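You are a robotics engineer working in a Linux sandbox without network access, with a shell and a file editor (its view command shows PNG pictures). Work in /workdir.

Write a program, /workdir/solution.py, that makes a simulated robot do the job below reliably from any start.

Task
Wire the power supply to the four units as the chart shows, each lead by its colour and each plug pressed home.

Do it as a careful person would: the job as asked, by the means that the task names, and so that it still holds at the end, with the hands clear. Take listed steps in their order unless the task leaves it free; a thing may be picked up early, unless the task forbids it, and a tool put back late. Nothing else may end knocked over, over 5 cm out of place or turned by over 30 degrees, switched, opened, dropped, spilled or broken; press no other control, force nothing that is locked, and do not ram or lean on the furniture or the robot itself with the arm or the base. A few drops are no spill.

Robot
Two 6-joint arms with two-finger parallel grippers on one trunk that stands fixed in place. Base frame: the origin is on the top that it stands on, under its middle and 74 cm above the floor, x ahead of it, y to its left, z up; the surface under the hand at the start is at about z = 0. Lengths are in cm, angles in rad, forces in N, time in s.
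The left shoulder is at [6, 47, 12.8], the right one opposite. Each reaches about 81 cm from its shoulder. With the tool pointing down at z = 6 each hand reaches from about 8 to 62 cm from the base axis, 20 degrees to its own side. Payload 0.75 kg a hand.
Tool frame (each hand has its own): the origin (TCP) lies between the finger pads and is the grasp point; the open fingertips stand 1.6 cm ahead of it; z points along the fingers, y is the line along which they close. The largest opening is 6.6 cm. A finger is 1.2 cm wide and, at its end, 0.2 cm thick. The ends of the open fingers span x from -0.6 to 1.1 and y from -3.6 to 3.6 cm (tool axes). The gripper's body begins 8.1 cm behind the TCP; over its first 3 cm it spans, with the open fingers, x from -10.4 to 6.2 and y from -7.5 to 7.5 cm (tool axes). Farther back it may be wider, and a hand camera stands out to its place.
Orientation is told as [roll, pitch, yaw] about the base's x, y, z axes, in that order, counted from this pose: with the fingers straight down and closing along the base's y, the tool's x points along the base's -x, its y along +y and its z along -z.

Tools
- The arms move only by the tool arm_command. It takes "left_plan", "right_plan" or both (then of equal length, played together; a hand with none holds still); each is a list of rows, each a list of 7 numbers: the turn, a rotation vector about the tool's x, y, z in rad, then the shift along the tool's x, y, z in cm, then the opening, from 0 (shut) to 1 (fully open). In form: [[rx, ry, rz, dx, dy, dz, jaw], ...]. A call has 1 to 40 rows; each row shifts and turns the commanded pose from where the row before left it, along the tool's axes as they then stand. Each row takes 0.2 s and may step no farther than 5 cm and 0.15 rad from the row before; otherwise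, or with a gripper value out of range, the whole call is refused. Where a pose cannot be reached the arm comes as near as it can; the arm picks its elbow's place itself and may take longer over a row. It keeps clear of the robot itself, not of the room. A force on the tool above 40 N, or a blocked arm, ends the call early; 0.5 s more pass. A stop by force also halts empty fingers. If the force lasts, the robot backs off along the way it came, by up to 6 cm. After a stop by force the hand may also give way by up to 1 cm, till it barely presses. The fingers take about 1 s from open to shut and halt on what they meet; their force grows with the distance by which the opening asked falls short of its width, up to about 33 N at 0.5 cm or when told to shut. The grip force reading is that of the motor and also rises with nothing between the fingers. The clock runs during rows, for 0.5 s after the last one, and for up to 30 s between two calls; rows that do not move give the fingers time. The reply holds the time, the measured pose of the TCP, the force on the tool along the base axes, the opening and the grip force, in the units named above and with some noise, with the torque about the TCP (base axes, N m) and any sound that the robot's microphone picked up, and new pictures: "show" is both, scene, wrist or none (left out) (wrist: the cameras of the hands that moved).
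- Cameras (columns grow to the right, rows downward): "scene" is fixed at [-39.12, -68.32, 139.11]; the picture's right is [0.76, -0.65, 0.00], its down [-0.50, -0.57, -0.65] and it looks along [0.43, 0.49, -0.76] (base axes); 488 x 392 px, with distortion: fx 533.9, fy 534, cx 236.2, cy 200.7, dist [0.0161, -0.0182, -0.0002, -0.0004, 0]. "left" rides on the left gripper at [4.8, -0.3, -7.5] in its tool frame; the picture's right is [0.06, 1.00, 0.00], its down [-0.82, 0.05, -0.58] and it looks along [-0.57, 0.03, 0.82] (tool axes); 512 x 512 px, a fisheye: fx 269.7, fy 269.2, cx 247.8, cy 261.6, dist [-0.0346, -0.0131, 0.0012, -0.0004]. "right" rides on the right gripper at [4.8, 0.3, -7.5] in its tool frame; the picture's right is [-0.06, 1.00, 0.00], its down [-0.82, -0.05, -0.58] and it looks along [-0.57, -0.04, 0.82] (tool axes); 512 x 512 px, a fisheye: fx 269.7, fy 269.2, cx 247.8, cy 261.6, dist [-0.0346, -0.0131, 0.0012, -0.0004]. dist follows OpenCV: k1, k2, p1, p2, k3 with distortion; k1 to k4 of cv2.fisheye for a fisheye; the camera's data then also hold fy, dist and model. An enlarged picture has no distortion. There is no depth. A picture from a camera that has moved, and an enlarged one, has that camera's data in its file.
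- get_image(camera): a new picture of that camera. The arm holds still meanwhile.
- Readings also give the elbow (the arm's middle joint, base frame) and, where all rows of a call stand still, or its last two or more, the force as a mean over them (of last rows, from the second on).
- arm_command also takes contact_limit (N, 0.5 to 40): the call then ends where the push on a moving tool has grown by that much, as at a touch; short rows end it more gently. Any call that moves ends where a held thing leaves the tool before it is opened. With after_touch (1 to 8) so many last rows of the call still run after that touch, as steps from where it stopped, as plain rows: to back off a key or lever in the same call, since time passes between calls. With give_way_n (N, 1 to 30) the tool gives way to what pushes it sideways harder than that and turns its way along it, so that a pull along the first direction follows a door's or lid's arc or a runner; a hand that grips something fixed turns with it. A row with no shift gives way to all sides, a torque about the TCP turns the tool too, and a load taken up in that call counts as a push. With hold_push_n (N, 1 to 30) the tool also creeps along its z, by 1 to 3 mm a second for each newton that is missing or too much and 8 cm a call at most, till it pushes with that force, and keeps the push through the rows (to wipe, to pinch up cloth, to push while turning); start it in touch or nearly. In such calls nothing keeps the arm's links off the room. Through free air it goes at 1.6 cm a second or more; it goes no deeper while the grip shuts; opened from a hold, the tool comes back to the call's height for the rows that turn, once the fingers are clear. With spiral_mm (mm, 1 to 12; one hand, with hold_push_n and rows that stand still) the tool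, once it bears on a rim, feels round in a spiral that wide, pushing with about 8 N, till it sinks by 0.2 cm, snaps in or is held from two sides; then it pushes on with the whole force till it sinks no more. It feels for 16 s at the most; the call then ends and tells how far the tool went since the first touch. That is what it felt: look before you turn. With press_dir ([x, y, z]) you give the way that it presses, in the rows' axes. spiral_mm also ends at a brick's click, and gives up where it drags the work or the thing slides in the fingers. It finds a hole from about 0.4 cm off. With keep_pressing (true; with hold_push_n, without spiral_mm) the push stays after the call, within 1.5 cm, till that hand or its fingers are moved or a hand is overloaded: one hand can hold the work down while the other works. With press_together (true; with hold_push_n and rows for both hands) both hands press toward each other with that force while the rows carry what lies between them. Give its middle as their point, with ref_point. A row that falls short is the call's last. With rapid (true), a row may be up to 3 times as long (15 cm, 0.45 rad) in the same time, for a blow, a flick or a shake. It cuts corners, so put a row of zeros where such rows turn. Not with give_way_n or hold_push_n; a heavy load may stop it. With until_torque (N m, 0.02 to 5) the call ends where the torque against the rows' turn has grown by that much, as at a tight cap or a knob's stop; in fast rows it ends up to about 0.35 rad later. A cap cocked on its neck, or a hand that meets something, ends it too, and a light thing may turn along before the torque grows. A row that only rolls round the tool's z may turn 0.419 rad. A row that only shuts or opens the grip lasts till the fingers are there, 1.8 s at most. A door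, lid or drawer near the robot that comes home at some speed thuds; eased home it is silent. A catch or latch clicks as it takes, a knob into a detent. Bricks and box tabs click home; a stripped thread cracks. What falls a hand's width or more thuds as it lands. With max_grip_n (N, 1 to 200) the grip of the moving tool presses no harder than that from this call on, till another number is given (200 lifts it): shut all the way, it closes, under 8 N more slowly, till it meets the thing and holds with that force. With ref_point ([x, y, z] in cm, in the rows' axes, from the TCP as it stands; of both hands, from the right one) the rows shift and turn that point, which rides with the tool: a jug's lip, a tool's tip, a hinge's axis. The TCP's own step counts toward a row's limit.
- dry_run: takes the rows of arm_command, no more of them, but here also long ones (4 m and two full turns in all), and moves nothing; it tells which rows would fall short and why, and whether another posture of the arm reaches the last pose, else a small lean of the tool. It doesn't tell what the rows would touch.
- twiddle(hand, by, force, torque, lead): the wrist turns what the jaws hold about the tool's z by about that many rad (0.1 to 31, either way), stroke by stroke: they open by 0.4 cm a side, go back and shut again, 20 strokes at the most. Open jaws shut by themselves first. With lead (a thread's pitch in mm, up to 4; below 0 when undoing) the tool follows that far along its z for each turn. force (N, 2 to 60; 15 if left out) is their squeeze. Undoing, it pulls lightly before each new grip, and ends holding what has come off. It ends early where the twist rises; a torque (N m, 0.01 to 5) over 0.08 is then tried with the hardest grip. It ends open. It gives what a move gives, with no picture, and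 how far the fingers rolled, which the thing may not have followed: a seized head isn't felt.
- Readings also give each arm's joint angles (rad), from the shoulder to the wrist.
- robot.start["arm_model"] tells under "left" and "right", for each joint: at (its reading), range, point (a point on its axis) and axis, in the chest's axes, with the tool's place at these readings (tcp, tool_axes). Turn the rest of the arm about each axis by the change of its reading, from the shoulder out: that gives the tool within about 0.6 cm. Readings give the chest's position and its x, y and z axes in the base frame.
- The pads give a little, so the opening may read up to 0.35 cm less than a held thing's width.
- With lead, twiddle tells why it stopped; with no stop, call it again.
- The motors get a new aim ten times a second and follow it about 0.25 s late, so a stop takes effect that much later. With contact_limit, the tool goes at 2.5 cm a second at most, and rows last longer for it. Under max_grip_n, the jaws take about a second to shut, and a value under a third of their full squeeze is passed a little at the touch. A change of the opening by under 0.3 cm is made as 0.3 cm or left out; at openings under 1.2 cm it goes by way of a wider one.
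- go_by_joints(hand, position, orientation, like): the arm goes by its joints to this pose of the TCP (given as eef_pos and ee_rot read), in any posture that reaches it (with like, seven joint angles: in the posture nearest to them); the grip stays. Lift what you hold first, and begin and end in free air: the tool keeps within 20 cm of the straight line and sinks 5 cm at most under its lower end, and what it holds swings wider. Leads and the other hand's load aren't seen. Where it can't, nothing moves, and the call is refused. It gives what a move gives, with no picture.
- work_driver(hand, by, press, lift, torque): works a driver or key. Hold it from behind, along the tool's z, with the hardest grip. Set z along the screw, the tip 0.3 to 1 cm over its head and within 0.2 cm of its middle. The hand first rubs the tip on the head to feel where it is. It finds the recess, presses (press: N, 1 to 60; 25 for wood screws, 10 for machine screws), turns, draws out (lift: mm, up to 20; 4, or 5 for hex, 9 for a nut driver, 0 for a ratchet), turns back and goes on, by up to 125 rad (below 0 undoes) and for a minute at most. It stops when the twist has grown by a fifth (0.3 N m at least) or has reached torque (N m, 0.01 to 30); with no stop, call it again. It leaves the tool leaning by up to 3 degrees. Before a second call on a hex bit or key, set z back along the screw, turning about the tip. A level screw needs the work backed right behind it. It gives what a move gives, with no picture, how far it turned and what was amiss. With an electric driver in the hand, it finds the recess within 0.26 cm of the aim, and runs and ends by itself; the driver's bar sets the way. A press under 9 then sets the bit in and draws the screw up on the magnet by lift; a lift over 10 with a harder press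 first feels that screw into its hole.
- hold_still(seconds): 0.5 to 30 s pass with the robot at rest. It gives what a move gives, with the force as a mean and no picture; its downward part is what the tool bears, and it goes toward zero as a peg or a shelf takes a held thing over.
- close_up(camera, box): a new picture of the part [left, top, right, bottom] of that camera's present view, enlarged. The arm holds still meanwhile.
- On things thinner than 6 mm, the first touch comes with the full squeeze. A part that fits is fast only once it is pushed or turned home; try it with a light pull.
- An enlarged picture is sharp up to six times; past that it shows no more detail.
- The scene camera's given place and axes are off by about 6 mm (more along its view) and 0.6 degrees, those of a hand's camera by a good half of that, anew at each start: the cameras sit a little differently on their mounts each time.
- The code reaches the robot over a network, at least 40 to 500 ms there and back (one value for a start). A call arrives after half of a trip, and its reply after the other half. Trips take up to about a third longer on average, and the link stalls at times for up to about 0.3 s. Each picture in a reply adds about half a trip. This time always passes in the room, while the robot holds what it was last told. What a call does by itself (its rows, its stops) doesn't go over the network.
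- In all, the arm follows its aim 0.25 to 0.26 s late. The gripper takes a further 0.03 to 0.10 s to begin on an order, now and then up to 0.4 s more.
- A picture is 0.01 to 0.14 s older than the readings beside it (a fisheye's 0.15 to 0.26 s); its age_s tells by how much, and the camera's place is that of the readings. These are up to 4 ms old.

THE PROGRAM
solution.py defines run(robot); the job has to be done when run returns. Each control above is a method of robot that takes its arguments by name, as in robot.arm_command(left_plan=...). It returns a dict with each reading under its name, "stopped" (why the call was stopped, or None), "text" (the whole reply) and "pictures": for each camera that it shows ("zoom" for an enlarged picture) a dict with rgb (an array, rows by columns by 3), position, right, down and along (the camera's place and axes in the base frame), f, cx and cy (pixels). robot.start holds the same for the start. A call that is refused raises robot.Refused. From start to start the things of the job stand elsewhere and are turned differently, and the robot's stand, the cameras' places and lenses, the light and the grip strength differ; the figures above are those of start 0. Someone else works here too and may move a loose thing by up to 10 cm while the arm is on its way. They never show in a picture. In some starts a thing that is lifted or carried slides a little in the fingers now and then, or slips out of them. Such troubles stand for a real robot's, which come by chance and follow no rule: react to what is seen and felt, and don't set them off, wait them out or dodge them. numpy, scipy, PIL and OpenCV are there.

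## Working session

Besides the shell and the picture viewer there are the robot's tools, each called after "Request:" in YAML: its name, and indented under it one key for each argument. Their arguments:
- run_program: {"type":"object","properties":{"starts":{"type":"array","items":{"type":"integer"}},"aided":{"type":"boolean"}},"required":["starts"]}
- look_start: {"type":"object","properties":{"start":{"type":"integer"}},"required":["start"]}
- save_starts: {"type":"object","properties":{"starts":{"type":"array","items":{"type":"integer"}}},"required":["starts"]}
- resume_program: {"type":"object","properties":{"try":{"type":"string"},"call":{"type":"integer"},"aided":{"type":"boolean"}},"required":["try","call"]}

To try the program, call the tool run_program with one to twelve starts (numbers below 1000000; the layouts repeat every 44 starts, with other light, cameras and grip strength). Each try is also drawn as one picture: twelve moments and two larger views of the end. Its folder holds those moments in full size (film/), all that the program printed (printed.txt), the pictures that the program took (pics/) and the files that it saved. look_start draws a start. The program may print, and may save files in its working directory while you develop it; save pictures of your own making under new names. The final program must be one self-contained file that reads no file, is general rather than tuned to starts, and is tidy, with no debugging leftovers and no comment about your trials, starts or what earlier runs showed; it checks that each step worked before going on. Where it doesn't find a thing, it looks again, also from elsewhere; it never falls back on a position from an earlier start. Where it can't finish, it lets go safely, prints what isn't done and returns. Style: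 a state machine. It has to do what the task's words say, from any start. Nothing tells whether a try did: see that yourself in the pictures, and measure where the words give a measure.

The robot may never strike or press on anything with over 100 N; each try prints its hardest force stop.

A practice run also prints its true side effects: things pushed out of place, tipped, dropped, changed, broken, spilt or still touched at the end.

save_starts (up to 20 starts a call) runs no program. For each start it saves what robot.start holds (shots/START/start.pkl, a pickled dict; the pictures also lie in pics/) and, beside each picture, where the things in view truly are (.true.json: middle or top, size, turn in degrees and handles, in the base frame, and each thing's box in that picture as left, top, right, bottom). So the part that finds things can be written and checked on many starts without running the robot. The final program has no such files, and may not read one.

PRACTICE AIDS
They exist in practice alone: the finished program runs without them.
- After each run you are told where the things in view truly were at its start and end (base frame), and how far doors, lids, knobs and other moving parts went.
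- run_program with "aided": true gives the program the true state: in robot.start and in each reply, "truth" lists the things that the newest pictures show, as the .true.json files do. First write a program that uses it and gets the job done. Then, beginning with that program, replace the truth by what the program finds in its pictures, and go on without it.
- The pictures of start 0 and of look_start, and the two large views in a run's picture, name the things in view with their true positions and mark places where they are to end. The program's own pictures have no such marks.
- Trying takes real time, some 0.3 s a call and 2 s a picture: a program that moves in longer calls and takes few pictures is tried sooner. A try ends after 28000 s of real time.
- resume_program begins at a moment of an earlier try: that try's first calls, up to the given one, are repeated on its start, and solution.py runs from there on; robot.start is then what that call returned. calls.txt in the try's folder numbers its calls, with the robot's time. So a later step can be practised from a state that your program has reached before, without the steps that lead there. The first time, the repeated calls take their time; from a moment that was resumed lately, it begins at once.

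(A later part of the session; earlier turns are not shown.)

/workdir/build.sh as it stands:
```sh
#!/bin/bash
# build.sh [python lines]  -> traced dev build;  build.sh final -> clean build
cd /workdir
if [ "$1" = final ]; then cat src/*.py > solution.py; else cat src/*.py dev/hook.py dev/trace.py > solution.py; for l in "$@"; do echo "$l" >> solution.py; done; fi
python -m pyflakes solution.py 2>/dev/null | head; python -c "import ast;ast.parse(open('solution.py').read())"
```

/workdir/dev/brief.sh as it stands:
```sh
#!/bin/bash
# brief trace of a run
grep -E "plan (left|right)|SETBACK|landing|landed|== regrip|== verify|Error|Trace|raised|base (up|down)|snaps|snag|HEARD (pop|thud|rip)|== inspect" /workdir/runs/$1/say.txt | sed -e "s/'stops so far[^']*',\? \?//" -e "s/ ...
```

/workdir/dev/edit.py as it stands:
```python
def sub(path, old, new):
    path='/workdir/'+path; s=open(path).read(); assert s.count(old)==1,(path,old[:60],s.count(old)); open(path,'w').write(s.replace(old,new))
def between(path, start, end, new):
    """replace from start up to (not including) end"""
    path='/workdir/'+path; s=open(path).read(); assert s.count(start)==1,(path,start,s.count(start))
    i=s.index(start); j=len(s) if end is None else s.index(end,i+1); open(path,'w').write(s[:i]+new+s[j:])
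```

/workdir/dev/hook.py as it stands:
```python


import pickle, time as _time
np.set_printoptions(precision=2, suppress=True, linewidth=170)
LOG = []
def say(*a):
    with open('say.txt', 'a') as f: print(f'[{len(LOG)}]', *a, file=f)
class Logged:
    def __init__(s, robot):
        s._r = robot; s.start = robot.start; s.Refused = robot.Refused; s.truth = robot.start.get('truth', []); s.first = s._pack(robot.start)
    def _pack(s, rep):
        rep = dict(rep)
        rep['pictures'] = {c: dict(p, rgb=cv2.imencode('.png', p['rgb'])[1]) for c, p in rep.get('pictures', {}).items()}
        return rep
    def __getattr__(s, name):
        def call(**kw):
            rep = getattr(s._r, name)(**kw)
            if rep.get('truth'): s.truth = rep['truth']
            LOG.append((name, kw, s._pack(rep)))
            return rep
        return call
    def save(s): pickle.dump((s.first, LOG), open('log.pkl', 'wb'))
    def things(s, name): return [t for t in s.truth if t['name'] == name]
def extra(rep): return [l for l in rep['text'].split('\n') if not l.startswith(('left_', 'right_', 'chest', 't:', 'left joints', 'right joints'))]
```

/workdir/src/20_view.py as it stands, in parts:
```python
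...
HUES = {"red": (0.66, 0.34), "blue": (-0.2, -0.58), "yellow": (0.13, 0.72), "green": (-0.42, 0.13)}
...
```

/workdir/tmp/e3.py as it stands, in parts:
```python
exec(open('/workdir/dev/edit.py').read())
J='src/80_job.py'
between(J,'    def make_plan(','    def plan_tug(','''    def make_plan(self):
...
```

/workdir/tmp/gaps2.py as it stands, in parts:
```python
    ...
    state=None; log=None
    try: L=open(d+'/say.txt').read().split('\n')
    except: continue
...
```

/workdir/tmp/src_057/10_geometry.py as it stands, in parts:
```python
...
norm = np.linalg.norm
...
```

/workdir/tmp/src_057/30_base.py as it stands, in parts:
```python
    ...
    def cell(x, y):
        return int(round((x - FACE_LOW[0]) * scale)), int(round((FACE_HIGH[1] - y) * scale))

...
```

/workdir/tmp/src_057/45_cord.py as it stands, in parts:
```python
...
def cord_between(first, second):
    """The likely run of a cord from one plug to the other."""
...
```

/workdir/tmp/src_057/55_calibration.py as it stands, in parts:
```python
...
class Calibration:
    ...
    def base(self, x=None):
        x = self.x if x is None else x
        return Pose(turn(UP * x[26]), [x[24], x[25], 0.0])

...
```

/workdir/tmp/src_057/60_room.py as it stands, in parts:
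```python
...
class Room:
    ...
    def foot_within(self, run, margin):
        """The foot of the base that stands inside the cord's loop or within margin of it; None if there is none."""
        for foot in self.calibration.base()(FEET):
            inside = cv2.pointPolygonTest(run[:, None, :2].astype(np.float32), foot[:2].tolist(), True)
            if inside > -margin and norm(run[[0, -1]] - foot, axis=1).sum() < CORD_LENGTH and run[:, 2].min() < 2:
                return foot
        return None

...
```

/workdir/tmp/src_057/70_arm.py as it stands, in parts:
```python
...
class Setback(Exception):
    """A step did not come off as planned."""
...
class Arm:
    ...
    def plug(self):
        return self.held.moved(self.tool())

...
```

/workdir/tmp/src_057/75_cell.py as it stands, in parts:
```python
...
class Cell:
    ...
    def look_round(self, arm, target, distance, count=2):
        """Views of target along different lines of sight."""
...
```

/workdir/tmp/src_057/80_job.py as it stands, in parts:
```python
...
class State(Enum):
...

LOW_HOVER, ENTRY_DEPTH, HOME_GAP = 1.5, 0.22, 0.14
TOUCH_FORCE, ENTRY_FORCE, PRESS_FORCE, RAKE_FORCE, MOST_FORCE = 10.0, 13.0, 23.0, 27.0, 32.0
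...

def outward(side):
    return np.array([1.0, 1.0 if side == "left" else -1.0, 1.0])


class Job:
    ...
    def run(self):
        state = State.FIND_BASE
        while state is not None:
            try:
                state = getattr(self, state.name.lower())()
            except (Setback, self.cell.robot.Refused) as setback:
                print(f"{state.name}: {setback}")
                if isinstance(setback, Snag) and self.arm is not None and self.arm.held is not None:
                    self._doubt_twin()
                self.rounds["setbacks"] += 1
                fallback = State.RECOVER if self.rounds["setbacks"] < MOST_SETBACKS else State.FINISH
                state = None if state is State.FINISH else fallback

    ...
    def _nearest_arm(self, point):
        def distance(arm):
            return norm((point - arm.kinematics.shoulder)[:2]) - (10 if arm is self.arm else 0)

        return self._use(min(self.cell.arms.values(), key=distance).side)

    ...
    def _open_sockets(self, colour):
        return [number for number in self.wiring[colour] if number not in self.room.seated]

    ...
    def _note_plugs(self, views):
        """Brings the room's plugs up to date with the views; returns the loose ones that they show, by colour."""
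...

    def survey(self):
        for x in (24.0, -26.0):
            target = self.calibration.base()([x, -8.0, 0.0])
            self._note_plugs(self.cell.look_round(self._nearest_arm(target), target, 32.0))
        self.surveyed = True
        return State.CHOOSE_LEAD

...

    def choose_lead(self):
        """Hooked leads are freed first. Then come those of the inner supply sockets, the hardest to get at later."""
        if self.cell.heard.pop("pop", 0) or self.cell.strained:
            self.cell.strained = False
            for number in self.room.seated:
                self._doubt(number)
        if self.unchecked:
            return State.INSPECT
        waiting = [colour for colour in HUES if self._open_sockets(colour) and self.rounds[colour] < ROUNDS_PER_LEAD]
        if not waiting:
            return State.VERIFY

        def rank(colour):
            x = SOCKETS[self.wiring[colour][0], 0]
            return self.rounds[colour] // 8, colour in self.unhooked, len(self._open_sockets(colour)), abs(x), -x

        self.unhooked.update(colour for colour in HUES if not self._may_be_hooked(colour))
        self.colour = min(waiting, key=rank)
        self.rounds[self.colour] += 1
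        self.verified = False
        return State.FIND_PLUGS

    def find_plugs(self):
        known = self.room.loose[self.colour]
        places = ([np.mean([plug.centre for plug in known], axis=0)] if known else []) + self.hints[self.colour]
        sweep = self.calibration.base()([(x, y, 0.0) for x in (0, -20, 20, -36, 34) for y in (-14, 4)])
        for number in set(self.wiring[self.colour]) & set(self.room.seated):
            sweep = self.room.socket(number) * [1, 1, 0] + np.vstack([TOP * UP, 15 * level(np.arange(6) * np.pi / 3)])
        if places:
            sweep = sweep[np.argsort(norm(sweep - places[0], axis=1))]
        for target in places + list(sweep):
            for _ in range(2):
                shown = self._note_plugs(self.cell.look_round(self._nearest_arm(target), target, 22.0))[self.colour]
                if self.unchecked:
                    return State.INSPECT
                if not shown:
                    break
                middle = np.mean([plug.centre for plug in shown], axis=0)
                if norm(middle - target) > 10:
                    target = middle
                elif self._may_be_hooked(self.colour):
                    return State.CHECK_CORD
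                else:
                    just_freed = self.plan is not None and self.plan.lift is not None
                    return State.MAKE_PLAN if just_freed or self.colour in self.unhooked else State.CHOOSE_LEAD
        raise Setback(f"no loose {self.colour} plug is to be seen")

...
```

```bash
cd /workdir && cat > /tmp/e.py <<'EOF'
exec(open('/workdir/dev/edit.py').read())
J='src/80_job.py'
between(J, '    def survey(self):', '    def choose_lead(self):', '''    def _plugs_near(self, target):
        """The lead's loose plugs as a close look at target shows them."""
        return self._note_plugs(self.cell.look_round(self._nearest_arm(target), target, 22.0))[self.colour]

    def _may_be_hooked(self, plugs):
        """Whether the cord between the plugs could run round one of the base's feet, and would tear if pulled."""
        return len(plugs) < 2 or self.room.foot_within(cord_between(*plugs), 3.5) is not None

    def survey(self):
        """Looks over the bench on both sides of the base, then closely at each lead to see that it lies free."""
        for x in (24.0, -26.0):
            target = self.calibration.base()([x, -8.0, 0.0])
            self._note_plugs(self.cell.look_round(self._nearest_arm(target), target, 32.0))
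        places = {colour: middle_of(plugs) for colour, plugs in self.room.loose.items() if plugs}
        for self.colour in sorted(places, key=lambda colour: -places[colour][1]):
            shown = self._plugs_near(places[self.colour])
            if not self._may_be_hooked(shown) and norm(middle_of(shown) - places[self.colour]) < NEAR_SIGHT:
                self.unhooked.add(self.colour)
        self.surveyed = True
        return State.CHOOSE_LEAD

    # ------------------------------------------------------------ one plug after another

''')
sub(J, '''        self.unhooked.update(colour for colour in HUES if not self._may_be_hooked(colour))
''', '')
sub(J, '''        places = ([np.mean([plug.centre for plug in known], axis=0)] if known else []) + self.hints[self.colour]''',
 '''        places = ([middle_of(known)] if known else []) + self.hints[self.colour]''')
between(J, '''                shown = self._note_plugs(self.cell.look_round(self._nearest_arm(target), target, 22.0))[self.colour]''', '''        raise Setback(f"no loose {self.colour} plug is to be seen")''',
'''                shown = self._plugs_near(target)
                if self.unchecked:
                    return State.INSPECT
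                if not shown:
                    break
                if norm(middle_of(shown) - target) > NEAR_SIGHT:
                    target = middle_of(shown)
                elif self.colour in self.unhooked or len(self._open_sockets(self.colour)) < 2:
                    return State.MAKE_PLAN
                elif self._may_be_hooked(shown):
                    return State.CHECK_CORD
                else:
                    self.unhooked.add(self.colour)
                    just_freed = self.plan is not None and self.plan.lift is not None
                    return State.MAKE_PLAN if just_freed else State.CHOOSE_LEAD
''')
sub(J, '''def outward(side):''', '''def middle_of(plugs):
    return np.mean([plug.centre for plug in plugs], axis=0)


def outward(side):''')
sub(J, '''LOW_HOVER, ENTRY_DEPTH, HOME_GAP = 1.5, 0.22, 0.14''', '''NEAR_SIGHT, LOW_HOVER, ENTRY_DEPTH, HOME_GAP = 10.0, 1.5, 0.22, 0.14''')
sub(J, '''                self.rounds["setbacks"] += 1
''', '''                self.rounds["setbacks"] += 3 if isinstance(setback, Snag) else 1
''')
sub(J, '''        for self.colour in sorted(places, key=lambda colour: -places[colour][1]):
            shown = self._plugs_near(places[self.colour])
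            if not self._may_be_hooked(shown) and norm(middle_of(shown) - places[self.colour]) < NEAR_SIGHT:
                self.unhooked.add(self.colour)
''', '''        for colour, place in sorted(places, key=lambda pair: -pair[1][1]):
            self.colour = colour
            shown = self._plugs_near(place)
            if not self._may_be_hooked(shown) and norm(middle_of(shown) - place) < NEAR_SIGHT:
                self.unhooked.add(colour)
''')
sub(J, '''        places = {colour: middle_of(plugs) for colour, plugs in self.room.loose.items() if plugs}''',
'''        places = [(colour, middle_of(plugs)) for colour, plugs in self.room.loose.items() if plugs]''')
EOF
python3 /tmp/e.py && grep -n "_may_be_hooked\|unhooked" src/80_job.py && for s in 30 32 33 34 35 36 37 38 39; do echo "-- $s: $(wc -l < runs/057_start$s/calls.txt) calls; $(tr '\n' '|' < runs/057_start$s/printed.txt)"; done; grep -l "LIFT" runs/*/say.txt | sed -e 's/.*start//' -e 's/\/say.txt//' | awk '{print $1%44}' | sort -n | uniq -c | tr '\n' ' '; echo; for f in runs/*/say.txt; do n=$(grep "LIFT" $f | awk '{for(i=1;i<=NF;i++) if($i ~ /^(red|blue|green|yellow)$/) print $i}' | sort -u | wc -l); [ $n -gt 1 ] && echo $f; done
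```

```text
65:        self.unhooked, self.failed_grasps, self.cord_in_way = set(), [], False
211:    def _may_be_hooked(self, plugs):
224:            if not self._may_be_hooked(shown) and norm(middle_of(shown) - place) < NEAR_SIGHT:
225:                self.unhooked.add(colour)
245:            return self.rounds[colour] // 8, colour in self.unhooked, len(self._open_sockets(colour)), abs(x), -x
269:                elif self.colour in self.unhooked or len(self._open_sockets(self.colour)) < 2:
271:                elif self._may_be_hooked(shown):
274:                    self.unhooked.add(self.colour)
311:            self.unhooked.add(colour)
-- 30: 404 calls; 
-- 32: 548 calls; PICK: the red plug is not where it was|INSERT: it is not to be seen how the red plug sits in the fingers|
-- 33: 498 calls; PICK: the red plug lies too close to something|CARRY: the left arm was stopped|PICK: the yellow plug lies too close to something|
-- 34: 480 calls; PICK: the blue plug is not where it was|
-- 35: 441 calls; 
-- 36: 422 calls; PICK: the green plug lies too close to something|
-- 37: 415 calls; 
-- 38: 528 calls; PICK: the blue plug lies too close to something|CARRY: the left arm was stopped|
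-- 39: 660 calls; PICK: the green plug keeps moving away|
      4 0       4 2       6 5       3 7       5 8       4 10       9 13       3 17       3 18       5 19       3 20       2 23       2 25       4 26       3 27       2 29       1 31 
runs/021_start0/say.txt
runs/027_start17/say.txt
runs/044_start61/say.txt
runs/055_start105/say.txt
```

```bash
cd /workdir && ./build.sh
```

```text
(no output)
```

Request:
run_program:
  starts: [74,75,76,77,78,79,80,81,82,83,119,149]
  aided: true

```text
start 74: the program ran to its end; ended at 841 s after 473 calls; force stops 0; side effects: none; picture: runs/059_start74/film.png
truly, at the start (base frame, cm): red lead middle [38.6, -5.3, 0.3]; red plug middle [30.5, -1.1, 0.7], turned 75.0 degrees; red plug middle [29.5, -5.1, 0.7], turned 75.0 degrees; blue lead middle [47.0, 47.0, 0.3]; blue plug middle [39.1, 51.6, 0.7], turned 74.0 degrees; blue plug middle [37.9, 47.6, 0.7], turned 74.0 degrees; yellow lead middle [33.0, 35.2, 0.3]; yellow plug middle [25.2, 40.1, 0.7], turned 72.0 degrees; yellow plug middle [23.9, 36.1, 0.7], turned 72.0 degrees; green lead middle [25.1, -8.8, 0.3]; green plug middle [15.8, -10.1, 0.7], turned 118.0 degrees; green plug middle [17.8, -13.8, 0.7], turned 118.0 degrees; head cover middle [28.1, -48.2, 6.7], turned -93.0 degrees; steamer head leaflet middle [59.9, -50.3, 13.3], turned -93.0 degrees; new temperature probe middle [31.2, -28.2, 2.8], turned -93.0 degrees; probe holder middle [31.2, -28.2, 1.2], turned -93.0 degrees
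truly, at the end (base frame, cm): red lead middle [34.7, 19.6, 11.3]; red plug middle [41.0, 26.7, 6.0], turned -49.0 degrees; red plug middle [30.9, 14.1, 6.0], turned 104.0 degrees; blue lead middle [38.4, 25.9, 8.0]; blue plug middle [31.6, 27.3, 6.0], turned 88.0 degrees; blue plug middle [40.6, 20.2, 6.0], turned 27.0 degrees; yellow lead middle [37.7, 8.9, 11.6]; yellow plug middle [30.5, 7.5, 6.0], turned -56.0 degrees; yellow plug middle [40.2, 13.6, 6.0], turned -3.0 degrees; green lead middle [37.1, 13.6, 10.3]; green plug middle [31.2, 20.7, 6.0], turned -57.0 degrees; green plug middle [39.9, 6.9, 6.0], turned 175.0 degrees; head cover middle [28.1, -48.2, 6.7], turned -93.0 degrees; new temperature probe middle [31.2, -28.2, 2.8], turned -93.0 degrees; probe holder middle [31.2, -28.2, 1.2], turned -93.0 degrees; steamer head leaflet middle [59.9, -50.3, 13.3], turned -93.0 degrees
CARRY: the blue plug cannot be seated as it is held

start 75: the program ran to its end; ended at 861 s after 612 calls; force stops 1, the hardest at 40 N; side effects: none; picture: runs/059_start75/film.png
truly, at the start (base frame, cm): red lead middle [21.0, 3.0, 0.3]; red plug middle [12.8, 7.0, 0.7], turned 77.0 degrees; red plug middle [11.8, 2.9, 0.7], turned 77.0 degrees; blue lead middle [41.1, 44.9, 0.3]; blue plug middle [32.5, 48.0, 0.7], turned 83.0 degrees; blue plug middle [32.0, 43.9, 0.7], turned 83.0 degrees; yellow lead middle [18.5, 31.7, 0.3]; yellow plug middle [9.5, 33.2, 0.7], turned 94.0 degrees; yellow plug middle [9.8, 29.1, 0.7], turned 94.0 degrees; green lead middle [24.9, -14.9, 0.3]; green plug middle [15.7, -14.1, 0.7], turned 98.0 degrees; green plug middle [16.3, -18.2, 0.7], turned 98.0 degrees; steamer head leaflet middle [56.1,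 -50.9, 13.3], turned -90.0 degrees; head cover middle [24.3, -50.3, 6.7], turned -90.0 degrees; new temperature probe middle [26.4, -30.1, 2.8], turned -90.0 degrees; probe holder middle [26.4, -30.1, 1.2], turned -90.0 degrees
truly, at the end (base frame, cm): red lead middle [29.3, 18.7, 12.1]; red plug middle [33.6, 25.2, 6.0], turned 103.0 degrees; red plug middle [24.1, 12.1, 6.0], turned -174.0 degrees; blue lead middle [29.6, 23.9, 8.2]; blue plug middle [24.3, 25.3, 6.0], turned 100.0 degrees; blue plug middle [33.6, 18.6, 6.0], turned 25.0 degrees; yellow lead middle [28.1, 12.1, 8.2]; yellow plug middle [33.5, 12.0, 6.0], turned 102.0 degrees; yellow plug middle [24.1, 5.6, 6.0], turned -37.0 degrees; green lead middle [26.8, 10.6, 8.9]; green plug middle [33.4, 5.5, 6.0], turned -152.0 degrees; green plug middle [24.2, 18.6, 6.0], turned 146.0 degrees; head cover middle [24.3, -50.3, 6.7], turned -90.0 degrees; new temperature probe middle [26.4, -30.1, 2.8], turned -90.0 degrees; probe holder middle [26.4, -30.1, 1.2], turned -90.0 degrees; steamer head leaflet middle [56.1, -50.9, 13.3], turned -90.0 degrees
CARRY: the red plug cannot be seated as it is held
CARRY: the yellow plug cannot be seated as it is held
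PRESS: the right arm was stopped

start 76: the program ran to its end; ended at 817 s after 481 calls; force stops 1, the hardest at 40 N; side effects: none; picture: runs/059_start76/film.png
truly, at the start (base frame, cm): red lead middle [46.6, -3.3, 0.3]; red plug middle [40.1, -2.6, 0.7], turned 72.0 degrees; red plug middle [38.8, -6.6, 0.7], turned 72.0 degrees; blue lead middle [25.8, 40.6, 0.3]; blue plug middle [17.6, 38.4, 0.7], turned 105.0 degrees; blue plug middle [18.7, 34.4, 0.7], turned 105.0 degrees; yellow lead middle [35.5, 32.1, 0.3]; yellow plug middle [29.4, 38.8, 0.7], turned 56.0 degrees; yellow plug middle [27.0, 35.4, 0.7], turned 56.0 degrees; green lead middle [45.5, -9.7, 0.3]; green plug middle [37.1, -13.3, 0.7], turned 126.0 degrees; green plug middle [39.6, -16.7, 0.7], turned 126.0 degrees; head cover middle [28.2, -50.1, 6.7], turned -93.0 degrees; steamer head leaflet middle [60.1, -51.9, 13.3], turned -93.0 degrees; new temperature probe middle [31.2, -30.0, 2.8], turned -93.0 degrees; probe holder middle [31.2, -30.0, 1.2], turned -93.0 degrees
truly, at the end (base frame, cm): red lead middle [34.9, 19.4, 10.5]; red plug middle [30.5, 12.3, 6.0], turned -73.0 degrees; red plug middle [40.5, 25.0, 6.0], turned 127.0 degrees; blue lead middle [38.6, 22.2, 8.6]; blue plug middle [40.2, 18.4, 6.0], turned -23.0 degrees; blue plug middle [31.2, 25.5, 6.0], turned 95.0 degrees; yellow lead middle [38.2, 5.9, 9.0]; yellow plug middle [30.3, 5.7, 6.0], turned -14.0 degrees; yellow plug middle [39.9, 11.8, 6.0], turned 12.0 degrees; green lead middle [33.8, 11.0, 8.8]; green plug middle [30.8, 18.9, 6.0], turned -67.0 degrees; green plug middle [39.6, 5.3, 6.0], turned 158.0 degrees; head cover middle [28.2, -50.1, 6.7], turned -93.0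 degrees; new temperature probe middle [31.2, -30.0, 2.8], turned -93.0 degrees; probe holder middle [31.2, -30.0, 1.2], turned -93.0 degrees; steamer head leaflet middle [60.1, -51.9, 13.3], turned -93.0 degrees
PRESS: the right arm was stopped

start 77: the program ran to its end; ended at 708 s after 521 calls; force stops 2, the hardest at 41 N; side effects: none; picture: runs/059_start77/film.png
truly, at the start (base frame, cm): red lead middle [21.2, -3.7, 0.3]; red plug middle [16.0, 4.0, 0.7], turned 52.0 degrees; red plug middle [13.5, 0.7, 0.7], turned 52.0 degrees; blue lead middle [22.8, 34.3, 0.3]; blue plug middle [15.8, 33.4, 0.7], turned 80.0 degrees; blue plug middle [15.1, 29.3, 0.7], turned 80.0 degrees; yellow lead middle [32.4, 28.3, 0.3]; yellow plug middle [24.3, 32.7, 0.7], turned 75.0 degrees; yellow plug middle [23.3, 28.6, 0.7], turned 75.0 degrees; green lead middle [28.1, -16.4, 0.3]; green plug middle [19.9, -12.2, 0.7], turned 76.0 degrees; green plug middle [18.9, -16.3, 0.7], turned 76.0 degrees; machine base middle [31.2, 11.3, 2.3], turned -89.0 degrees; wiring chart middle [54.6, 12.9, 13.3], turned -89.0 degrees; new temperature probe middle [30.1, -34.3, 2.8], turned -89.0 degrees; probe holder middle [30.1, -34.3, 1.2], turned -89.0 degrees
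truly, at the end (base frame, cm): red lead middle [29.1, 15.3, 7.7]; red plug middle [27.1, 7.7, 6.0], turned -74.0 degrees; red plug middle [36.3, 21.0, 6.0], turned 8.0 degrees; blue lead middle [33.3, 19.5, 11.7]; blue plug middle [27.0, 20.9, 6.0], turned 97.0 degrees; blue plug middle [36.5, 14.4, 6.0], turned -26.0 degrees; yellow lead middle [28.2, 7.1, 8.3]; yellow plug middle [27.2, 1.1, 6.0], turned -71.0 degrees; yellow plug middle [36.5, 7.8, 6.0], turned -2.0 degrees; green lead middle [33.6, 9.1, 11.0]; green plug middle [36.6, 1.2, 6.0], turned -142.0 degrees; green plug middle [27.1, 14.3, 6.0], turned 161.0 degrees; head cover middle [28.4, -54.5, 6.7], turned -89.0 degrees; new temperature probe middle [30.1, -34.3, 2.8], turned -89.0 degrees; probe holder middle [30.1, -34.3, 1.2], turned -89.0 degrees; steamer head leaflet middle [60.2, -54.4, 13.3], turned -89.0 degrees
PRESS: the right arm was stopped
PRESS: the right arm was stopped

start 78: the program ran to its end; ended at 889 s after 598 calls; force stops 1, the hardest at 40 N; side effects: none; picture: runs/059_start78/film.png
truly, at the start (base frame, cm): red lead middle [22.9, -4.2, 0.3]; red plug middle [14.9, 0.1, 0.7], turned 75.0 degrees; red plug middle [13.8, -3.9, 0.7], turned 75.0 degrees; blue lead middle [35.9, 43.2, 0.3]; blue plug middle [26.9, 41.9, 0.7], turned 112.0 degrees; blue plug middle [28.5, 38.0, 0.7], turned 112.0 degrees; yellow lead middle [41.2, 25.3, 0.3]; yellow plug middle [34.6, 31.6, 0.7], turned 60.0 degrees; yellow plug middle [32.5, 28.0, 0.7], turned 60.0 degrees; green lead middle [19.0, -16.7, 0.3]; green plug middle [13.8, -9.1, 0.7], turned 48.0 degrees; green plug middle [11.0, -12.3, 0.7], turned 48.0 degrees; machine base middle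 [31.2, 9.0, 2.3], turned -92.0 degrees; wiring chart middle [57.1, 8.9, 13.3], turned -89.0 degrees; new temperature probe middle [28.2, -36.4, 2.8], turned -92.0 degrees; probe holder middle [28.2, -36.4, 1.2], turned -92.0 degrees
truly, at the end (base frame, cm): red lead middle [29.3, 13.0, 7.5]; red plug middle [26.9, 5.7, 6.0], turned -145.0 degrees; red plug middle [36.6, 18.6, 6.0], turned 61.0 degrees; blue lead middle [33.7, 18.1, 8.9]; blue plug middle [27.3, 18.9, 6.0], turned 100.0 degrees; blue plug middle [36.5, 12.0, 6.0], turned 2.0 degrees; yellow lead middle [27.9, 4.0, 10.9]; yellow plug middle [26.8, -0.9, 6.0], turned -65.0 degrees; yellow plug middle [36.2, 5.4, 6.0], turned 1.0 degrees; green lead middle [31.5, 4.8, 11.9]; green plug middle [27.1, 12.3, 6.0], turned 63.0 degrees; green plug middle [36.1, -1.1, 6.0], turned -150.0 degrees; head cover middle [25.5, -56.5, 6.7], turned -92.0 degrees; new temperature probe middle [28.2, -36.4, 2.8], turned -92.0 degrees; probe holder middle [28.2, -36.4, 1.2], turned -92.0 degrees; steamer head leaflet middle [57.3, -57.9, 13.3], turned -92.0 degrees
PRESS: the left arm was stopped

start 79: the program ran to its end; ended at 1117 s after 769 calls; force stops 2, the hardest at 40 N; side effects: none; picture: runs/059_start79/film.png
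truly, at the start (base frame, cm): red lead middle [27.8, 1.4, 0.3]; red plug middle [18.8, 2.5, 0.7], turned 96.0 degrees; red plug middle [19.2, -1.7, 0.7], turned 96.0 degrees; blue lead middle [29.1, 37.2, 0.4]; blue plug middle [21.7, 41.8, 0.7], turned 63.0 degrees; blue plug middle [19.8, 38.1, 0.7], turned 63.0 degrees; yellow lead middle [37.0, 36.1, 0.3]; yellow plug middle [28.2, 38.4, 0.7], turned 89.0 degrees; yellow plug middle [28.1, 34.2, 0.7], turned 89.0 degrees; green lead middle [45.0, -18.0, 0.3]; green plug middle [36.5, -18.7, 0.7], turned 99.0 degrees; green plug middle [37.1, -22.8, 0.7], turned 99.0 degrees; machine base middle [37.1, 13.1, 2.3], turned -90.0 degrees; wiring chart middle [60.9, 2.9, 13.3], turned -94.0 degrees; new temperature probe middle [35.4, -32.4, 2.8], turned -90.0 degrees; probe holder middle [35.4, -32.4, 1.2], turned -90.0 degrees
truly, at the end (base frame, cm): red lead middle [40.0, 16.3, 7.3]; red plug middle [43.7, 22.4, 6.0], turned -46.0 degrees; red plug middle [33.9, 9.4, 6.0], turned -166.0 degrees; blue lead middle [42.2, 20.7, 11.4]; blue plug middle [34.3, 22.6, 6.0], turned -10.0 degrees; blue plug middle [43.5, 15.8, 6.0], turned 124.0 degrees; yellow lead middle [35.4, 9.3, 9.5]; yellow plug middle [33.8, 2.8, 6.0], turned -153.0 degrees; yellow plug middle [43.3, 9.2, 6.0], turned 24.0 degrees; green lead middle [37.2, 8.6, 8.6]; green plug middle [43.1, 2.6, 6.1], turned -166.0 degrees; green plug middle [34.0, 16.0, 6.0], turned -160.0 degrees; head cover middle [33.3, -52.6, 6.7], turned -90.0 degrees; new temperature probe middle [35.4, -32.4, 2.8], turned -90.0 degrees; probe holder middle [35.4, -32.4, 1.2], turned -90.0 degrees; steamer head leaflet middle [65.1, -53.1, 13.3], turned -90.0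 degrees
RAISE_BASE: the left arm was stopped
RAISE_BASE: the left arm was stopped
RAISE_BASE: the left arm was stopped
INSERT: the yellow plug has turned too far in the fingers
CARRY: the yellow plug cannot be seated as it is held
INSPECT: the left arm was stopped
PRESS: the right arm was stopped

start 80: the program ran to its end; ended at 787 s after 577 calls; force stops 0; side effects: none; picture: runs/059_start80/film.png
truly, at the start (base frame, cm): red lead middle [23.2, -5.2, 0.7]; red plug middle [14.1, -4.2, 0.7], turned 100.0 degrees; red plug middle [14.9, -8.4, 0.7], turned 100.0 degrees; blue lead middle [41.0, 45.7, 0.3]; blue plug middle [32.3, 42.8, 0.7], turned 123.0 degrees; blue plug middle [34.6, 39.2, 0.7], turned 123.0 degrees; yellow lead middle [41.6, 27.5, 0.3]; yellow plug middle [35.0, 33.8, 0.7], turned 60.0 degrees; yellow plug middle [32.9, 30.1, 0.7], turned 60.0 degrees; green lead middle [39.9, -15.0, 0.3]; green plug middle [31.3, -18.0, 0.7], turned 122.0 degrees; green plug middle [33.5, -21.6, 0.7], turned 122.0 degrees; machine base middle [35.3, 9.7, 2.3], turned -97.0 degrees; wiring chart middle [62.4, 1.3, 13.3], turned -96.0 degrees; new temperature probe middle [28.5, -35.3, 2.8], turned -97.0 degrees; probe holder middle [28.5, -35.3, 1.2], turned -97.0 degrees
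truly, at the end (base frame, cm): red lead middle [35.0, 14.0, 9.2]; red plug middle [41.6, 18.9, 6.0], turned -74.0 degrees; red plug middle [30.7, 6.9, 6.0], turned -149.0 degrees; blue lead middle [34.1, 13.3, 8.0]; blue plug middle [40.8, 12.4, 6.0], turned -87.0 degrees; blue plug middle [32.3, 20.0, 6.0], turned 81.0 degrees; yellow lead middle [32.1, 5.8, 7.3]; yellow plug middle [30.0, 0.4, 6.0], turned -61.0 degrees; yellow plug middle [40.0, 5.8, 6.0], turned -11.0 degrees; green lead middle [37.6, 7.9, 12.6]; green plug middle [31.5, 13.5, 6.0], turned 67.0 degrees; green plug middle [39.3, -0.7, 6.0], turned -133.0 degrees; head cover middle [24.2, -55.1, 6.7], turned -97.0 degrees; new temperature probe middle [28.5, -35.3, 2.8], turned -97.0 degrees; probe holder middle [28.5, -35.3, 1.2], turned -97.0 degrees; steamer head leaflet middle [55.8, -59.2, 13.3], turned -97.0 degrees
PICK: the blue plug is not where it was
INSERT: the red plug has turned too far in the fingers

start 81: the program ran to its end; ended at 650 s after 430 calls; force stops 0; side effects: none; picture: runs/059_start81/film.png
truly, at the start (base frame, cm): red lead middle [33.4, -9.2, 0.3]; red plug middle [24.6, -6.7, 0.7], turned 87.0 degrees; red plug middle [24.4, -10.9, 0.7], turned 87.0 degrees; blue lead middle [36.3, 37.4, 0.3]; blue plug middle [29.7, 43.8, 0.7], turned 59.0 degrees; blue plug middle [27.6, 40.2, 0.7], turned 59.0 degrees; yellow lead middle [20.0, 28.3, 0.3]; yellow plug middle [10.9, 26.9, 0.7], turned 112.0 degrees; yellow plug middle [12.5, 23.0, 0.7], turned 112.0 degrees; green lead middle [34.4, -24.3, 0.3]; green plug middle [27.6, -18.1, 0.7], turned 61.0 degrees; green plug middle [25.6, -21.7, 0.7], turned 61.0 degrees; head cover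 middle [31.5, -53.8, 6.7], turned -87.0 degrees; new temperature probe middle [32.4, -33.5, 2.8], turned -87.0 degrees; probe holder middle [32.4, -33.5, 1.2], turned -87.0 degrees; steamer head leaflet middle [63.3, -52.4, 13.3], turned -87.0 degrees
truly, at the end (base frame, cm): red lead middle [32.5, 16.6, 8.9]; red plug middle [36.2, 22.1, 6.0], turned -177.0 degrees; red plug middle [27.5, 8.6, 6.0], turned 113.0 degrees; blue lead middle [30.4, 15.2, 9.1]; blue plug middle [36.6, 15.6, 6.0], turned -64.0 degrees; blue plug middle [26.8, 21.7, 6.0], turned 103.0 degrees; yellow lead middle [34.4, 3.5, 11.2]; yellow plug middle [36.9, 9.0, 6.0], turned -149.0 degrees; yellow plug middle [27.9, 1.9, 6.0], turned -65.0 degrees; green lead middle [33.1, 9.5, 9.2]; green plug middle [27.2, 15.1, 6.0], turned -67.0 degrees; green plug middle [37.3, 2.4, 6.0], turned -115.0 degrees; head cover middle [31.5, -53.8, 6.7], turned -87.0 degrees; new temperature probe middle [32.4, -33.5, 2.8], turned -87.0 degrees; probe holder middle [32.4, -33.5, 1.2], turned -87.0 degrees; wiring chart middle [56.6, 22.7, 13.3], turned -84.0 degrees

start 82: the program ran to its end; ended at 1687 s after 1016 calls; force stops 1, the hardest at 40 N; side effects: none; picture: runs/059_start82/film.png
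truly, at the start (base frame, cm): red lead middle [28.9, -3.9, 0.3]; red plug middle [20.9, 1.1, 0.7], turned 68.0 degrees; red plug middle [20.2, -3.1, 0.7], turned 69.0 degrees; blue lead middle [28.3, 45.2, 0.3]; blue plug middle [22.8, 52.5, 0.7], turned 50.0 degrees; blue plug middle [20.2, 49.3, 0.7], turned 50.0 degrees; yellow lead middle [24.3, 32.7, 0.3]; yellow plug middle [17.7, 31.6, 0.7], turned 80.0 degrees; yellow plug middle [17.0, 27.4, 0.7], turned 80.0 degrees; green lead middle [32.9, -14.0, 0.6]; green plug middle [24.1, -14.6, 0.6], turned -93.0 degrees; green plug middle [25.2, -17.9, 0.7], turned -55.0 degrees; head cover middle [27.0, -46.9, 6.7], turned -92.0 degrees; steamer head leaflet middle [58.9, -48.3, 13.3], turned -92.0 degrees; new temperature probe middle [29.7, -26.8, 2.8], turned -92.0 degrees; probe holder middle [29.7, -26.8, 1.2], turned -92.0 degrees
truly, at the end (base frame, cm): red lead middle [34.9, 21.0, 9.2]; red plug middle [38.3, 28.3, 6.0], turned -10.0 degrees; red plug middle [28.6, 15.3, 6.0], turned -37.0 degrees; blue lead middle [35.5, 28.0, 6.8]; blue plug middle [28.9, 28.5, 6.0], turned 91.0 degrees; blue plug middle [38.2, 21.8, 6.0], turned 14.0 degrees; yellow lead middle [33.6, 12.4, 9.6]; yellow plug middle [38.0, 15.1, 6.0], turned 180.0 degrees; yellow plug middle [28.5, 8.7, 6.0], turned -76.0 degrees; green lead middle [33.3, 14.9, 8.6]; green plug middle [37.9, 8.5, 6.0], turned 66.0 degrees; green plug middle [28.8, 21.9, 6.0], turned 101.0 degrees; head cover middle [27.0, -46.9, 6.7], turned -92.0 degrees; new temperature probe middle [29.7, -26.8, 2.8], turned -92.0 degrees; probe holder middle [29.7, -26.8, 1.2], turned -92.0 degrees; steamer head leaflet middle [58.9, -48.3, 13.3], turned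 -92.0 degrees
PRESS: the right arm was stopped
INSERT: the red plug does not go into socket LAMP
PICK: the red plug is not where it was
PICK: the red plug is not where it was
PICK: the red plug is not where it was
PLAN_TUG: the red lead is out of the hands' reach
PICK: the red plug lies too close to something
PICK: the red plug lies too close to something
PICK: the red plug is not where it was
RELAY: the left arm was stopped

start 83: the program ran to its end; ended at 1011 s after 874 calls; force stops 1, the hardest at 40 N; side effects: none; picture: runs/059_start83/film.png
truly, at the start (base frame, cm): red lead middle [23.9, -5.5, 0.3]; red plug middle [14.8, -4.3, 0.7], turned 96.0 degrees; red plug middle [15.2, -8.5, 0.7], turned 96.0 degrees; blue lead middle [28.6, 41.4, 0.3]; blue plug middle [19.4, 41.5, 0.7], turned 103.0 degrees; blue plug middle [20.4, 37.4, 0.7], turned 103.0 degrees; yellow lead middle [38.7, 33.4, 0.3]; yellow plug middle [29.6, 34.6, 0.7], turned 96.0 degrees; yellow plug middle [30.1, 30.4, 0.7], turned 96.0 degrees; green lead middle [32.9, -16.0, 0.3]; green plug middle [24.0, -18.2, 0.7], turned 117.0 degrees; green plug middle [25.8, -21.9, 0.7], turned 117.0 degrees; machine base middle [30.4, 10.4, 2.3], turned -92.0 degrees; wiring chart middle [53.4, 4.1, 13.3], turned -97.0 degrees; new temperature probe middle [27.1, -35.0, 2.8], turned -92.0 degrees; probe holder middle [27.1, -35.0, 1.2], turned -92.0 degrees
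truly, at the end (base frame, cm): red lead middle [31.7, 13.3, 12.7]; red plug middle [35.9, 20.0, 6.0], turned -172.0 degrees; red plug middle [26.1, 7.3, 6.0], turned -54.0 degrees; blue lead middle [34.4, 20.6, 9.1]; blue plug middle [35.7, 13.5, 6.0], turned -95.0 degrees; blue plug middle [26.6, 20.5, 6.0], turned 89.0 degrees; yellow lead middle [27.6, 6.0, 7.1]; yellow plug middle [25.8, 0.7, 6.0], turned -67.0 degrees; yellow plug middle [35.4, 6.9, 6.0], turned 12.0 degrees; green lead middle [31.1, 6.9, 7.3]; green plug middle [35.2, 0.3, 6.0], turned -175.0 degrees; green plug middle [26.3, 13.8, 6.0], turned -129.0 degrees; head cover middle [24.3, -55.1, 6.7], turned -92.0 degrees; new temperature probe middle [27.1, -35.0, 2.8], turned -92.0 degrees; probe holder middle [27.1, -35.0, 1.2], turned -92.0 degrees; steamer head leaflet middle [56.2, -56.7, 13.3], turned -92.0 degrees
PICK: the blue plug keeps moving away
PRESS: the right arm was stopped

start 119: the program ran to its end; ended at 1034 s after 799 calls; force stops 0; side effects: none; picture: runs/059_start119/film.png
truly, at the start (base frame, cm): red lead middle [21.0, 3.0, 0.3]; red plug middle [12.8, 7.0, 0.7], turned 77.0 degrees; red plug middle [11.8, 2.9, 0.7], turned 77.0 degrees; blue lead middle [41.1, 44.9, 0.3]; blue plug middle [32.5, 48.0, 0.7], turned 83.0 degrees; blue plug middle [32.0, 43.9, 0.7], turned 83.0 degrees; yellow lead middle [18.5, 31.7, 0.3]; yellow plug middle [9.5, 33.2, 0.7], turned 94.0 degrees; yellow plug middle [9.8, 29.1, 0.7], turned 94.0 degrees; green lead middle [24.9, -14.9, 0.3]; green plug middle [15.7, -14.1, 0.7], turned 98.0 degrees; green plug middle [16.3, -18.2, 0.7], turned 98.0 degrees; steamer head leaflet middle [56.1,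 -50.9, 13.3], turned -90.0 degrees; head cover middle [24.3, -50.3, 6.7], turned -90.0 degrees; new temperature probe middle [26.4, -30.1, 2.8], turned -90.0 degrees; probe holder middle [26.4, -30.1, 1.2], turned -90.0 degrees
truly, at the end (base frame, cm): red lead middle [29.5, 19.6, 9.6]; red plug middle [33.7, 25.2, 6.0], turned 51.0 degrees; red plug middle [23.9, 12.4, 6.0], turned 43.0 degrees; blue lead middle [30.3, 23.8, 7.9]; blue plug middle [24.3, 25.6, 6.0], turned 89.0 degrees; blue plug middle [33.5, 18.7, 6.0], turned 27.0 degrees; yellow lead middle [25.7, 7.6, 9.7]; yellow plug middle [33.2, 12.1, 6.0], turned -89.0 degrees; yellow plug middle [23.7, 5.8, 6.0], turned -27.0 degrees; green lead middle [26.5, 10.5, 9.5]; green plug middle [33.1, 5.5, 6.0], turned -133.0 degrees; green plug middle [24.1, 19.0, 6.0], turned 126.0 degrees; head cover middle [24.3, -50.3, 6.7], turned -90.0 degrees; new temperature probe middle [26.4, -30.1, 2.8], turned -90.0 degrees; probe holder middle [26.4, -30.1, 1.2], turned -90.0 degrees; steamer head leaflet middle [56.1, -50.9, 13.3], turned -90.0 degrees
PICK: the red plug is not where it was
PICK: the yellow plug is not where it was

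start 149: the program ran to its end; ended at 1088 s after 614 calls; force stops 2, the hardest at 40 N; side effects: none; picture: runs/059_start149/film.png
truly, at the start (base frame, cm): red lead middle [25.1, -1.3, 0.3]; red plug middle [18.1, 4.8, 0.7], turned 90.0 degrees; red plug middle [18.1, 0.6, 0.7], turned 90.0 degrees; blue lead middle [30.8, 46.7, 0.3]; blue plug middle [21.8, 45.0, 0.7], turned 115.0 degrees; blue plug middle [23.6, 41.2, 0.7], turned 115.0 degrees; yellow lead middle [25.4, 21.4, 0.3]; yellow plug middle [16.4, 23.1, 0.7], turned 93.0 degrees; yellow plug middle [16.6, 19.0, 0.7], turned 93.0 degrees; green lead middle [27.2, -17.8, 0.3]; green plug middle [20.6, -11.4, 0.7], turned 59.0 degrees; green plug middle [18.5, -15.0, 0.7], turned 59.0 degrees; machine base middle [34.0, 12.7, 2.3], turned -91.0 degrees; wiring chart middle [58.4, 4.4, 13.3], turned -81.0 degrees; new temperature probe middle [31.9, -32.7, 2.8], turned -91.0 degrees; probe holder middle [31.9, -32.7, 1.2], turned -91.0 degrees
truly, at the end (base frame, cm): red lead middle [34.1, 16.1, 10.2]; red plug middle [39.3, 22.3, 6.0], turned -57.0 degrees; red plug middle [29.6, 9.3, 6.0], turned -69.0 degrees; blue lead middle [37.8, 22.6, 9.2]; blue plug middle [39.2, 15.7, 6.0], turned -56.0 degrees; blue plug middle [30.0, 22.5, 6.0], turned 99.0 degrees; yellow lead middle [30.8, 6.4, 8.0]; yellow plug middle [29.4, 2.7, 6.0], turned -65.0 degrees; yellow plug middle [39.0, 9.1, 6.0], turned 39.0 degrees; green lead middle [34.0, 6.8, 8.4]; green plug middle [38.8, 2.5, 6.0], turned -162.0 degrees; green plug middle [29.8, 15.9, 6.0], turned 174.0 degrees; head cover middle [29.6, -52.9, 6.7], turned -91.0 degrees; new temperature probe middle [31.9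, -32.7, 2.8], turned -91.0 degrees; probe holder middle [31.9, -32.7, 1.2], turned -91.0 degrees; steamer head leaflet middle [61.5, -53.6, 13.3], turned -91.0 degrees
RELAY: the right arm was stopped
PICK: the yellow plug is not where it was
CARRY: the yellow plug cannot be seated as it is held
PRESS: the left arm was stopped
PICK: the blue plug keeps moving away
PRESS: the right arm was stopped
```

```bash
cd /workdir && dev/brief.sh 059_start79 190 | grep -v -E "landing|landed" | head -50
```

```text
[57] plan right 90 cost 4.7 red [18.68 2.3 0.7 ] (array([ 8.65, -14.32, 0.64]), -135) LIFT left [-9.9 -7.9 5. ]
[91] !! SETBACK raise_base the left arm was stopped ['stopped in row 1 (left hand): the held thing left the tool; the commanded pose is now the measured one']
[92] snag [-0. -0. -2.] [18.58 2.01 3.76] [-1.5 -3.3 -1.8]
[101] base down [([37.4, 13.0, 2.3], -91.0, 0)] TRUE [18.7, 1.6, 0.7] y102 t90 [19.2, -1.7, 0.7] y96 t90
[112] plan right 90 cost 4.7 red [18.41 1.46 0.66] (array([ 8.46, -14.29, 0.64]), -135) LIFT left [-9.9 -7.9 5. ]
[154] !! SETBACK raise_base the left arm was stopped ['stopped in row 1 (left hand): the held thing left the tool; the commanded pose is now the measured one']
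[165] base down [([37.7, 12.8, 2.3], -91.0, 0)] TRUE [18.1, 1.4, 0.7] y102 t90 [19.0, -1.8, 0.7] y94 t90
[176] plan right 90 cost 4.6 red [18.71 -1.79 0.66] (array([ 11.02, -13.72, 0.64]), -120) LIFT left [-9.9 -7.9 5. ]
[207] !! SETBACK raise_base the left arm was stopped ['stopped in row 1 (left hand): the held thing left the tool; the commanded pose is now the measured one']
[217] base down [([37.9, 12.7, 2.3], -91.0, 0)] TRUE [18.1, 1.3, 0.7] y100 t90 [18.6, -2.1, 0.7] y95 t90
[228] plan right 90 cost 4.6 red [18.36 -2.02 0.67] (array([ 11.11, -13.79, 0.64]), -120) LIFT left [-9.9 -7.9 5. ]
[261] raised [0.33 0.35 1.55] [-3.0, 4.3, -22.5] 5.6
[262] base up [([38.4, 12.7, 3.1], -92.0, 5)] TRUE [18.1, 1.4, 0.7] y100 t90 [18.5, -2.7, 3.0] y96 t91
[274] base down [([38.2, 12.6, 2.3], -92.0, 0)] TRUE [11.8, 2.8, 0.7] y58 t90 [11.4, -14.0, 0.7] y127 t90
[278] plan right 52 cost 5.5 red [ 11.21 -14.06 0.7 ] LAMP 
[316] plan left 52 cost 3.0 red [17.76 14.8 1.3 ] A 
[354] plan left 44 cost 11.9 yellow [28.02 38.41 0.75] HEATER 
[366] HEARD thud
[371] !! SETBACK insert the yellow plug has turned too far in the fingers []
[385] plan right 52 cost 8.6 yellow [ 35.1 -10.38 1.05] HEATER 
[429] plan left 52 cost 5.6 yellow [14.93 11.46 0.67] C 
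[452] !! SETBACK carry the yellow plug cannot be seated as it is held []
[465] plan left 52 cost 4.4 yellow [20.58 15.86 0.65] C 
[514] plan left 58 cost 11.4 blue [22.52 -0.88 0.78] PUMP 
[559] plan left 58 cost 13.6 blue [20.58 15.61 1.07] B 
[645] snag [ 0. 0. 12.] [39.28 13.95 13.02] [ 3.9 -5.9 0.1]
[646] snag [ 0. 8. -2.] [39.11 15.19 11.95] [-0.9 5.7 -2.5]
[647] snag [0. 0. 8.] [39.09 15.02 12.27] [ 3.6 -7.4 -0.1]
[649] == inspect blue t=936 wall=2061
[653] !! SETBACK inspect the left arm was stopped []
[653] == inspect blue t=947 wall=2078
[660] == inspect blue t=956 wall=2102
[662] == inspect red t=956 wall=2109
[665] == inspect blue t=962 wall=2119
[670] == inspect red t=968 wall=2129
[675] == inspect yellow t=974 wall=2138
[683] plan right 64 cost 17.1 green [ 36.41 -18.8 0.48] D 
[730] plan right 64 cost 8.5 green [ 27.68 -11.35 0.88] BRUSH 
[762] == verify green t=1100 wall=2428
[768] == verify green t=1112 wall=2446
[769] wall 2450
```

```bash
cd /workdir && dev/brief.sh 059_start82 170 | grep -v -E "landing|landed" | tail -42
```

```text
[104] plan left 52 cost 6.0 yellow [ 5.18 16.52 0.93] HEATER 
[145] == inspect yellow t=286 wall=518
[147] == regrip yellow t=286 wall=521
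[175] plan left 52 cost 5.1 yellow [17.2 8.98 0.96] C 
[224] plan left 52 cost 5.7 blue [22.55 52.54 0.54] PUMP 
[264] plan left 52 cost 3.9 blue [44.16 43.72 0.79] B 
[311] == inspect blue t=525 wall=1069
[313] == regrip blue t=525 wall=1073
[340] plan right 90 cost 15.3 green [ 24.24 -14.63 0.67] (array([11.68, -7.6 , 0.64]), -160) 
[367] plan left 52 cost 12.9 green [ 22.18 -15.57 0.7 ] BRUSH 
[415] plan right 58 cost 4.2 green [18.95 15.99 1.96] D 
[453] plan right 90 cost 15.6 red [20.16 -3.02 0.61] (array([ 10.22, -12.45, 0.64]), -135) 
[474] plan left 44 cost 12.9 red [ 10.36 -12.67 0.92] LAMP 
[675] !! SETBACK insert the red plug does not go into socket LAMP []
[688] plan left 44 cost 11.4 red [13.48 27.09 0.92] LAMP 
[724] == inspect red t=1145 wall=2963
[731] plan left 58 cost 5.3 red [15.25 10.75 0.97] A 
[776] == inspect red t=1217 wall=3206
[789] plan left 52 cost 8.7 red [33.22 26.8 2.71] A 
[793] !! SETBACK pick the red plug is not where it was []
[801] plan left 52 cost 8.9 red [33.28 26.81 2.59] A 
[810] !! SETBACK pick the red plug is not where it was []
[818] plan left 52 cost 8.7 red [33.33 26.84 2.6 ] A 
[822] !! SETBACK pick the red plug is not where it was []
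[836] !! SETBACK plan_tug the red lead is out of the hands' reach []
[840] plan left 52 cost 8.0 red [33.24 26.86 2.65] A 
[842] !! SETBACK pick the red plug lies too close to something []
[849] plan left 44 cost 10.8 red [33.25 26.81 2.39] A 
[853] !! SETBACK pick the red plug lies too close to something []
[861] plan left 44 cost 8.3 red [33.32 26.88 2.91] A 
[865] !! SETBACK pick the red plug is not where it was []
[879] plan left 52 cost 26.1 red [33.34 26.89 2.67] (array([ 9.3 , 20.47, 0.64]), 115) overhang 3.3 
[890] !! SETBACK relay the left arm was stopped []
[894] == inspect red t=1478 wall=3681
[901] == regrip red t=1488 wall=3697
[932] == inspect red t=1531 wall=3794
[948] plan left -105 cost 19.5 red [22.84 24.48 1.84] (array([11.2 , 19.97, 0.64]), 165) overhang 5.3 
[968] plan left 64 cost 5.1 red [12.48 16.42 0.71] A 
[1008] == inspect red t=1669 wall=4098
[1011] == verify red t=1673 wall=4106
[1015] == verify red t=1681 wall=4115
[1016] wall 4123
```

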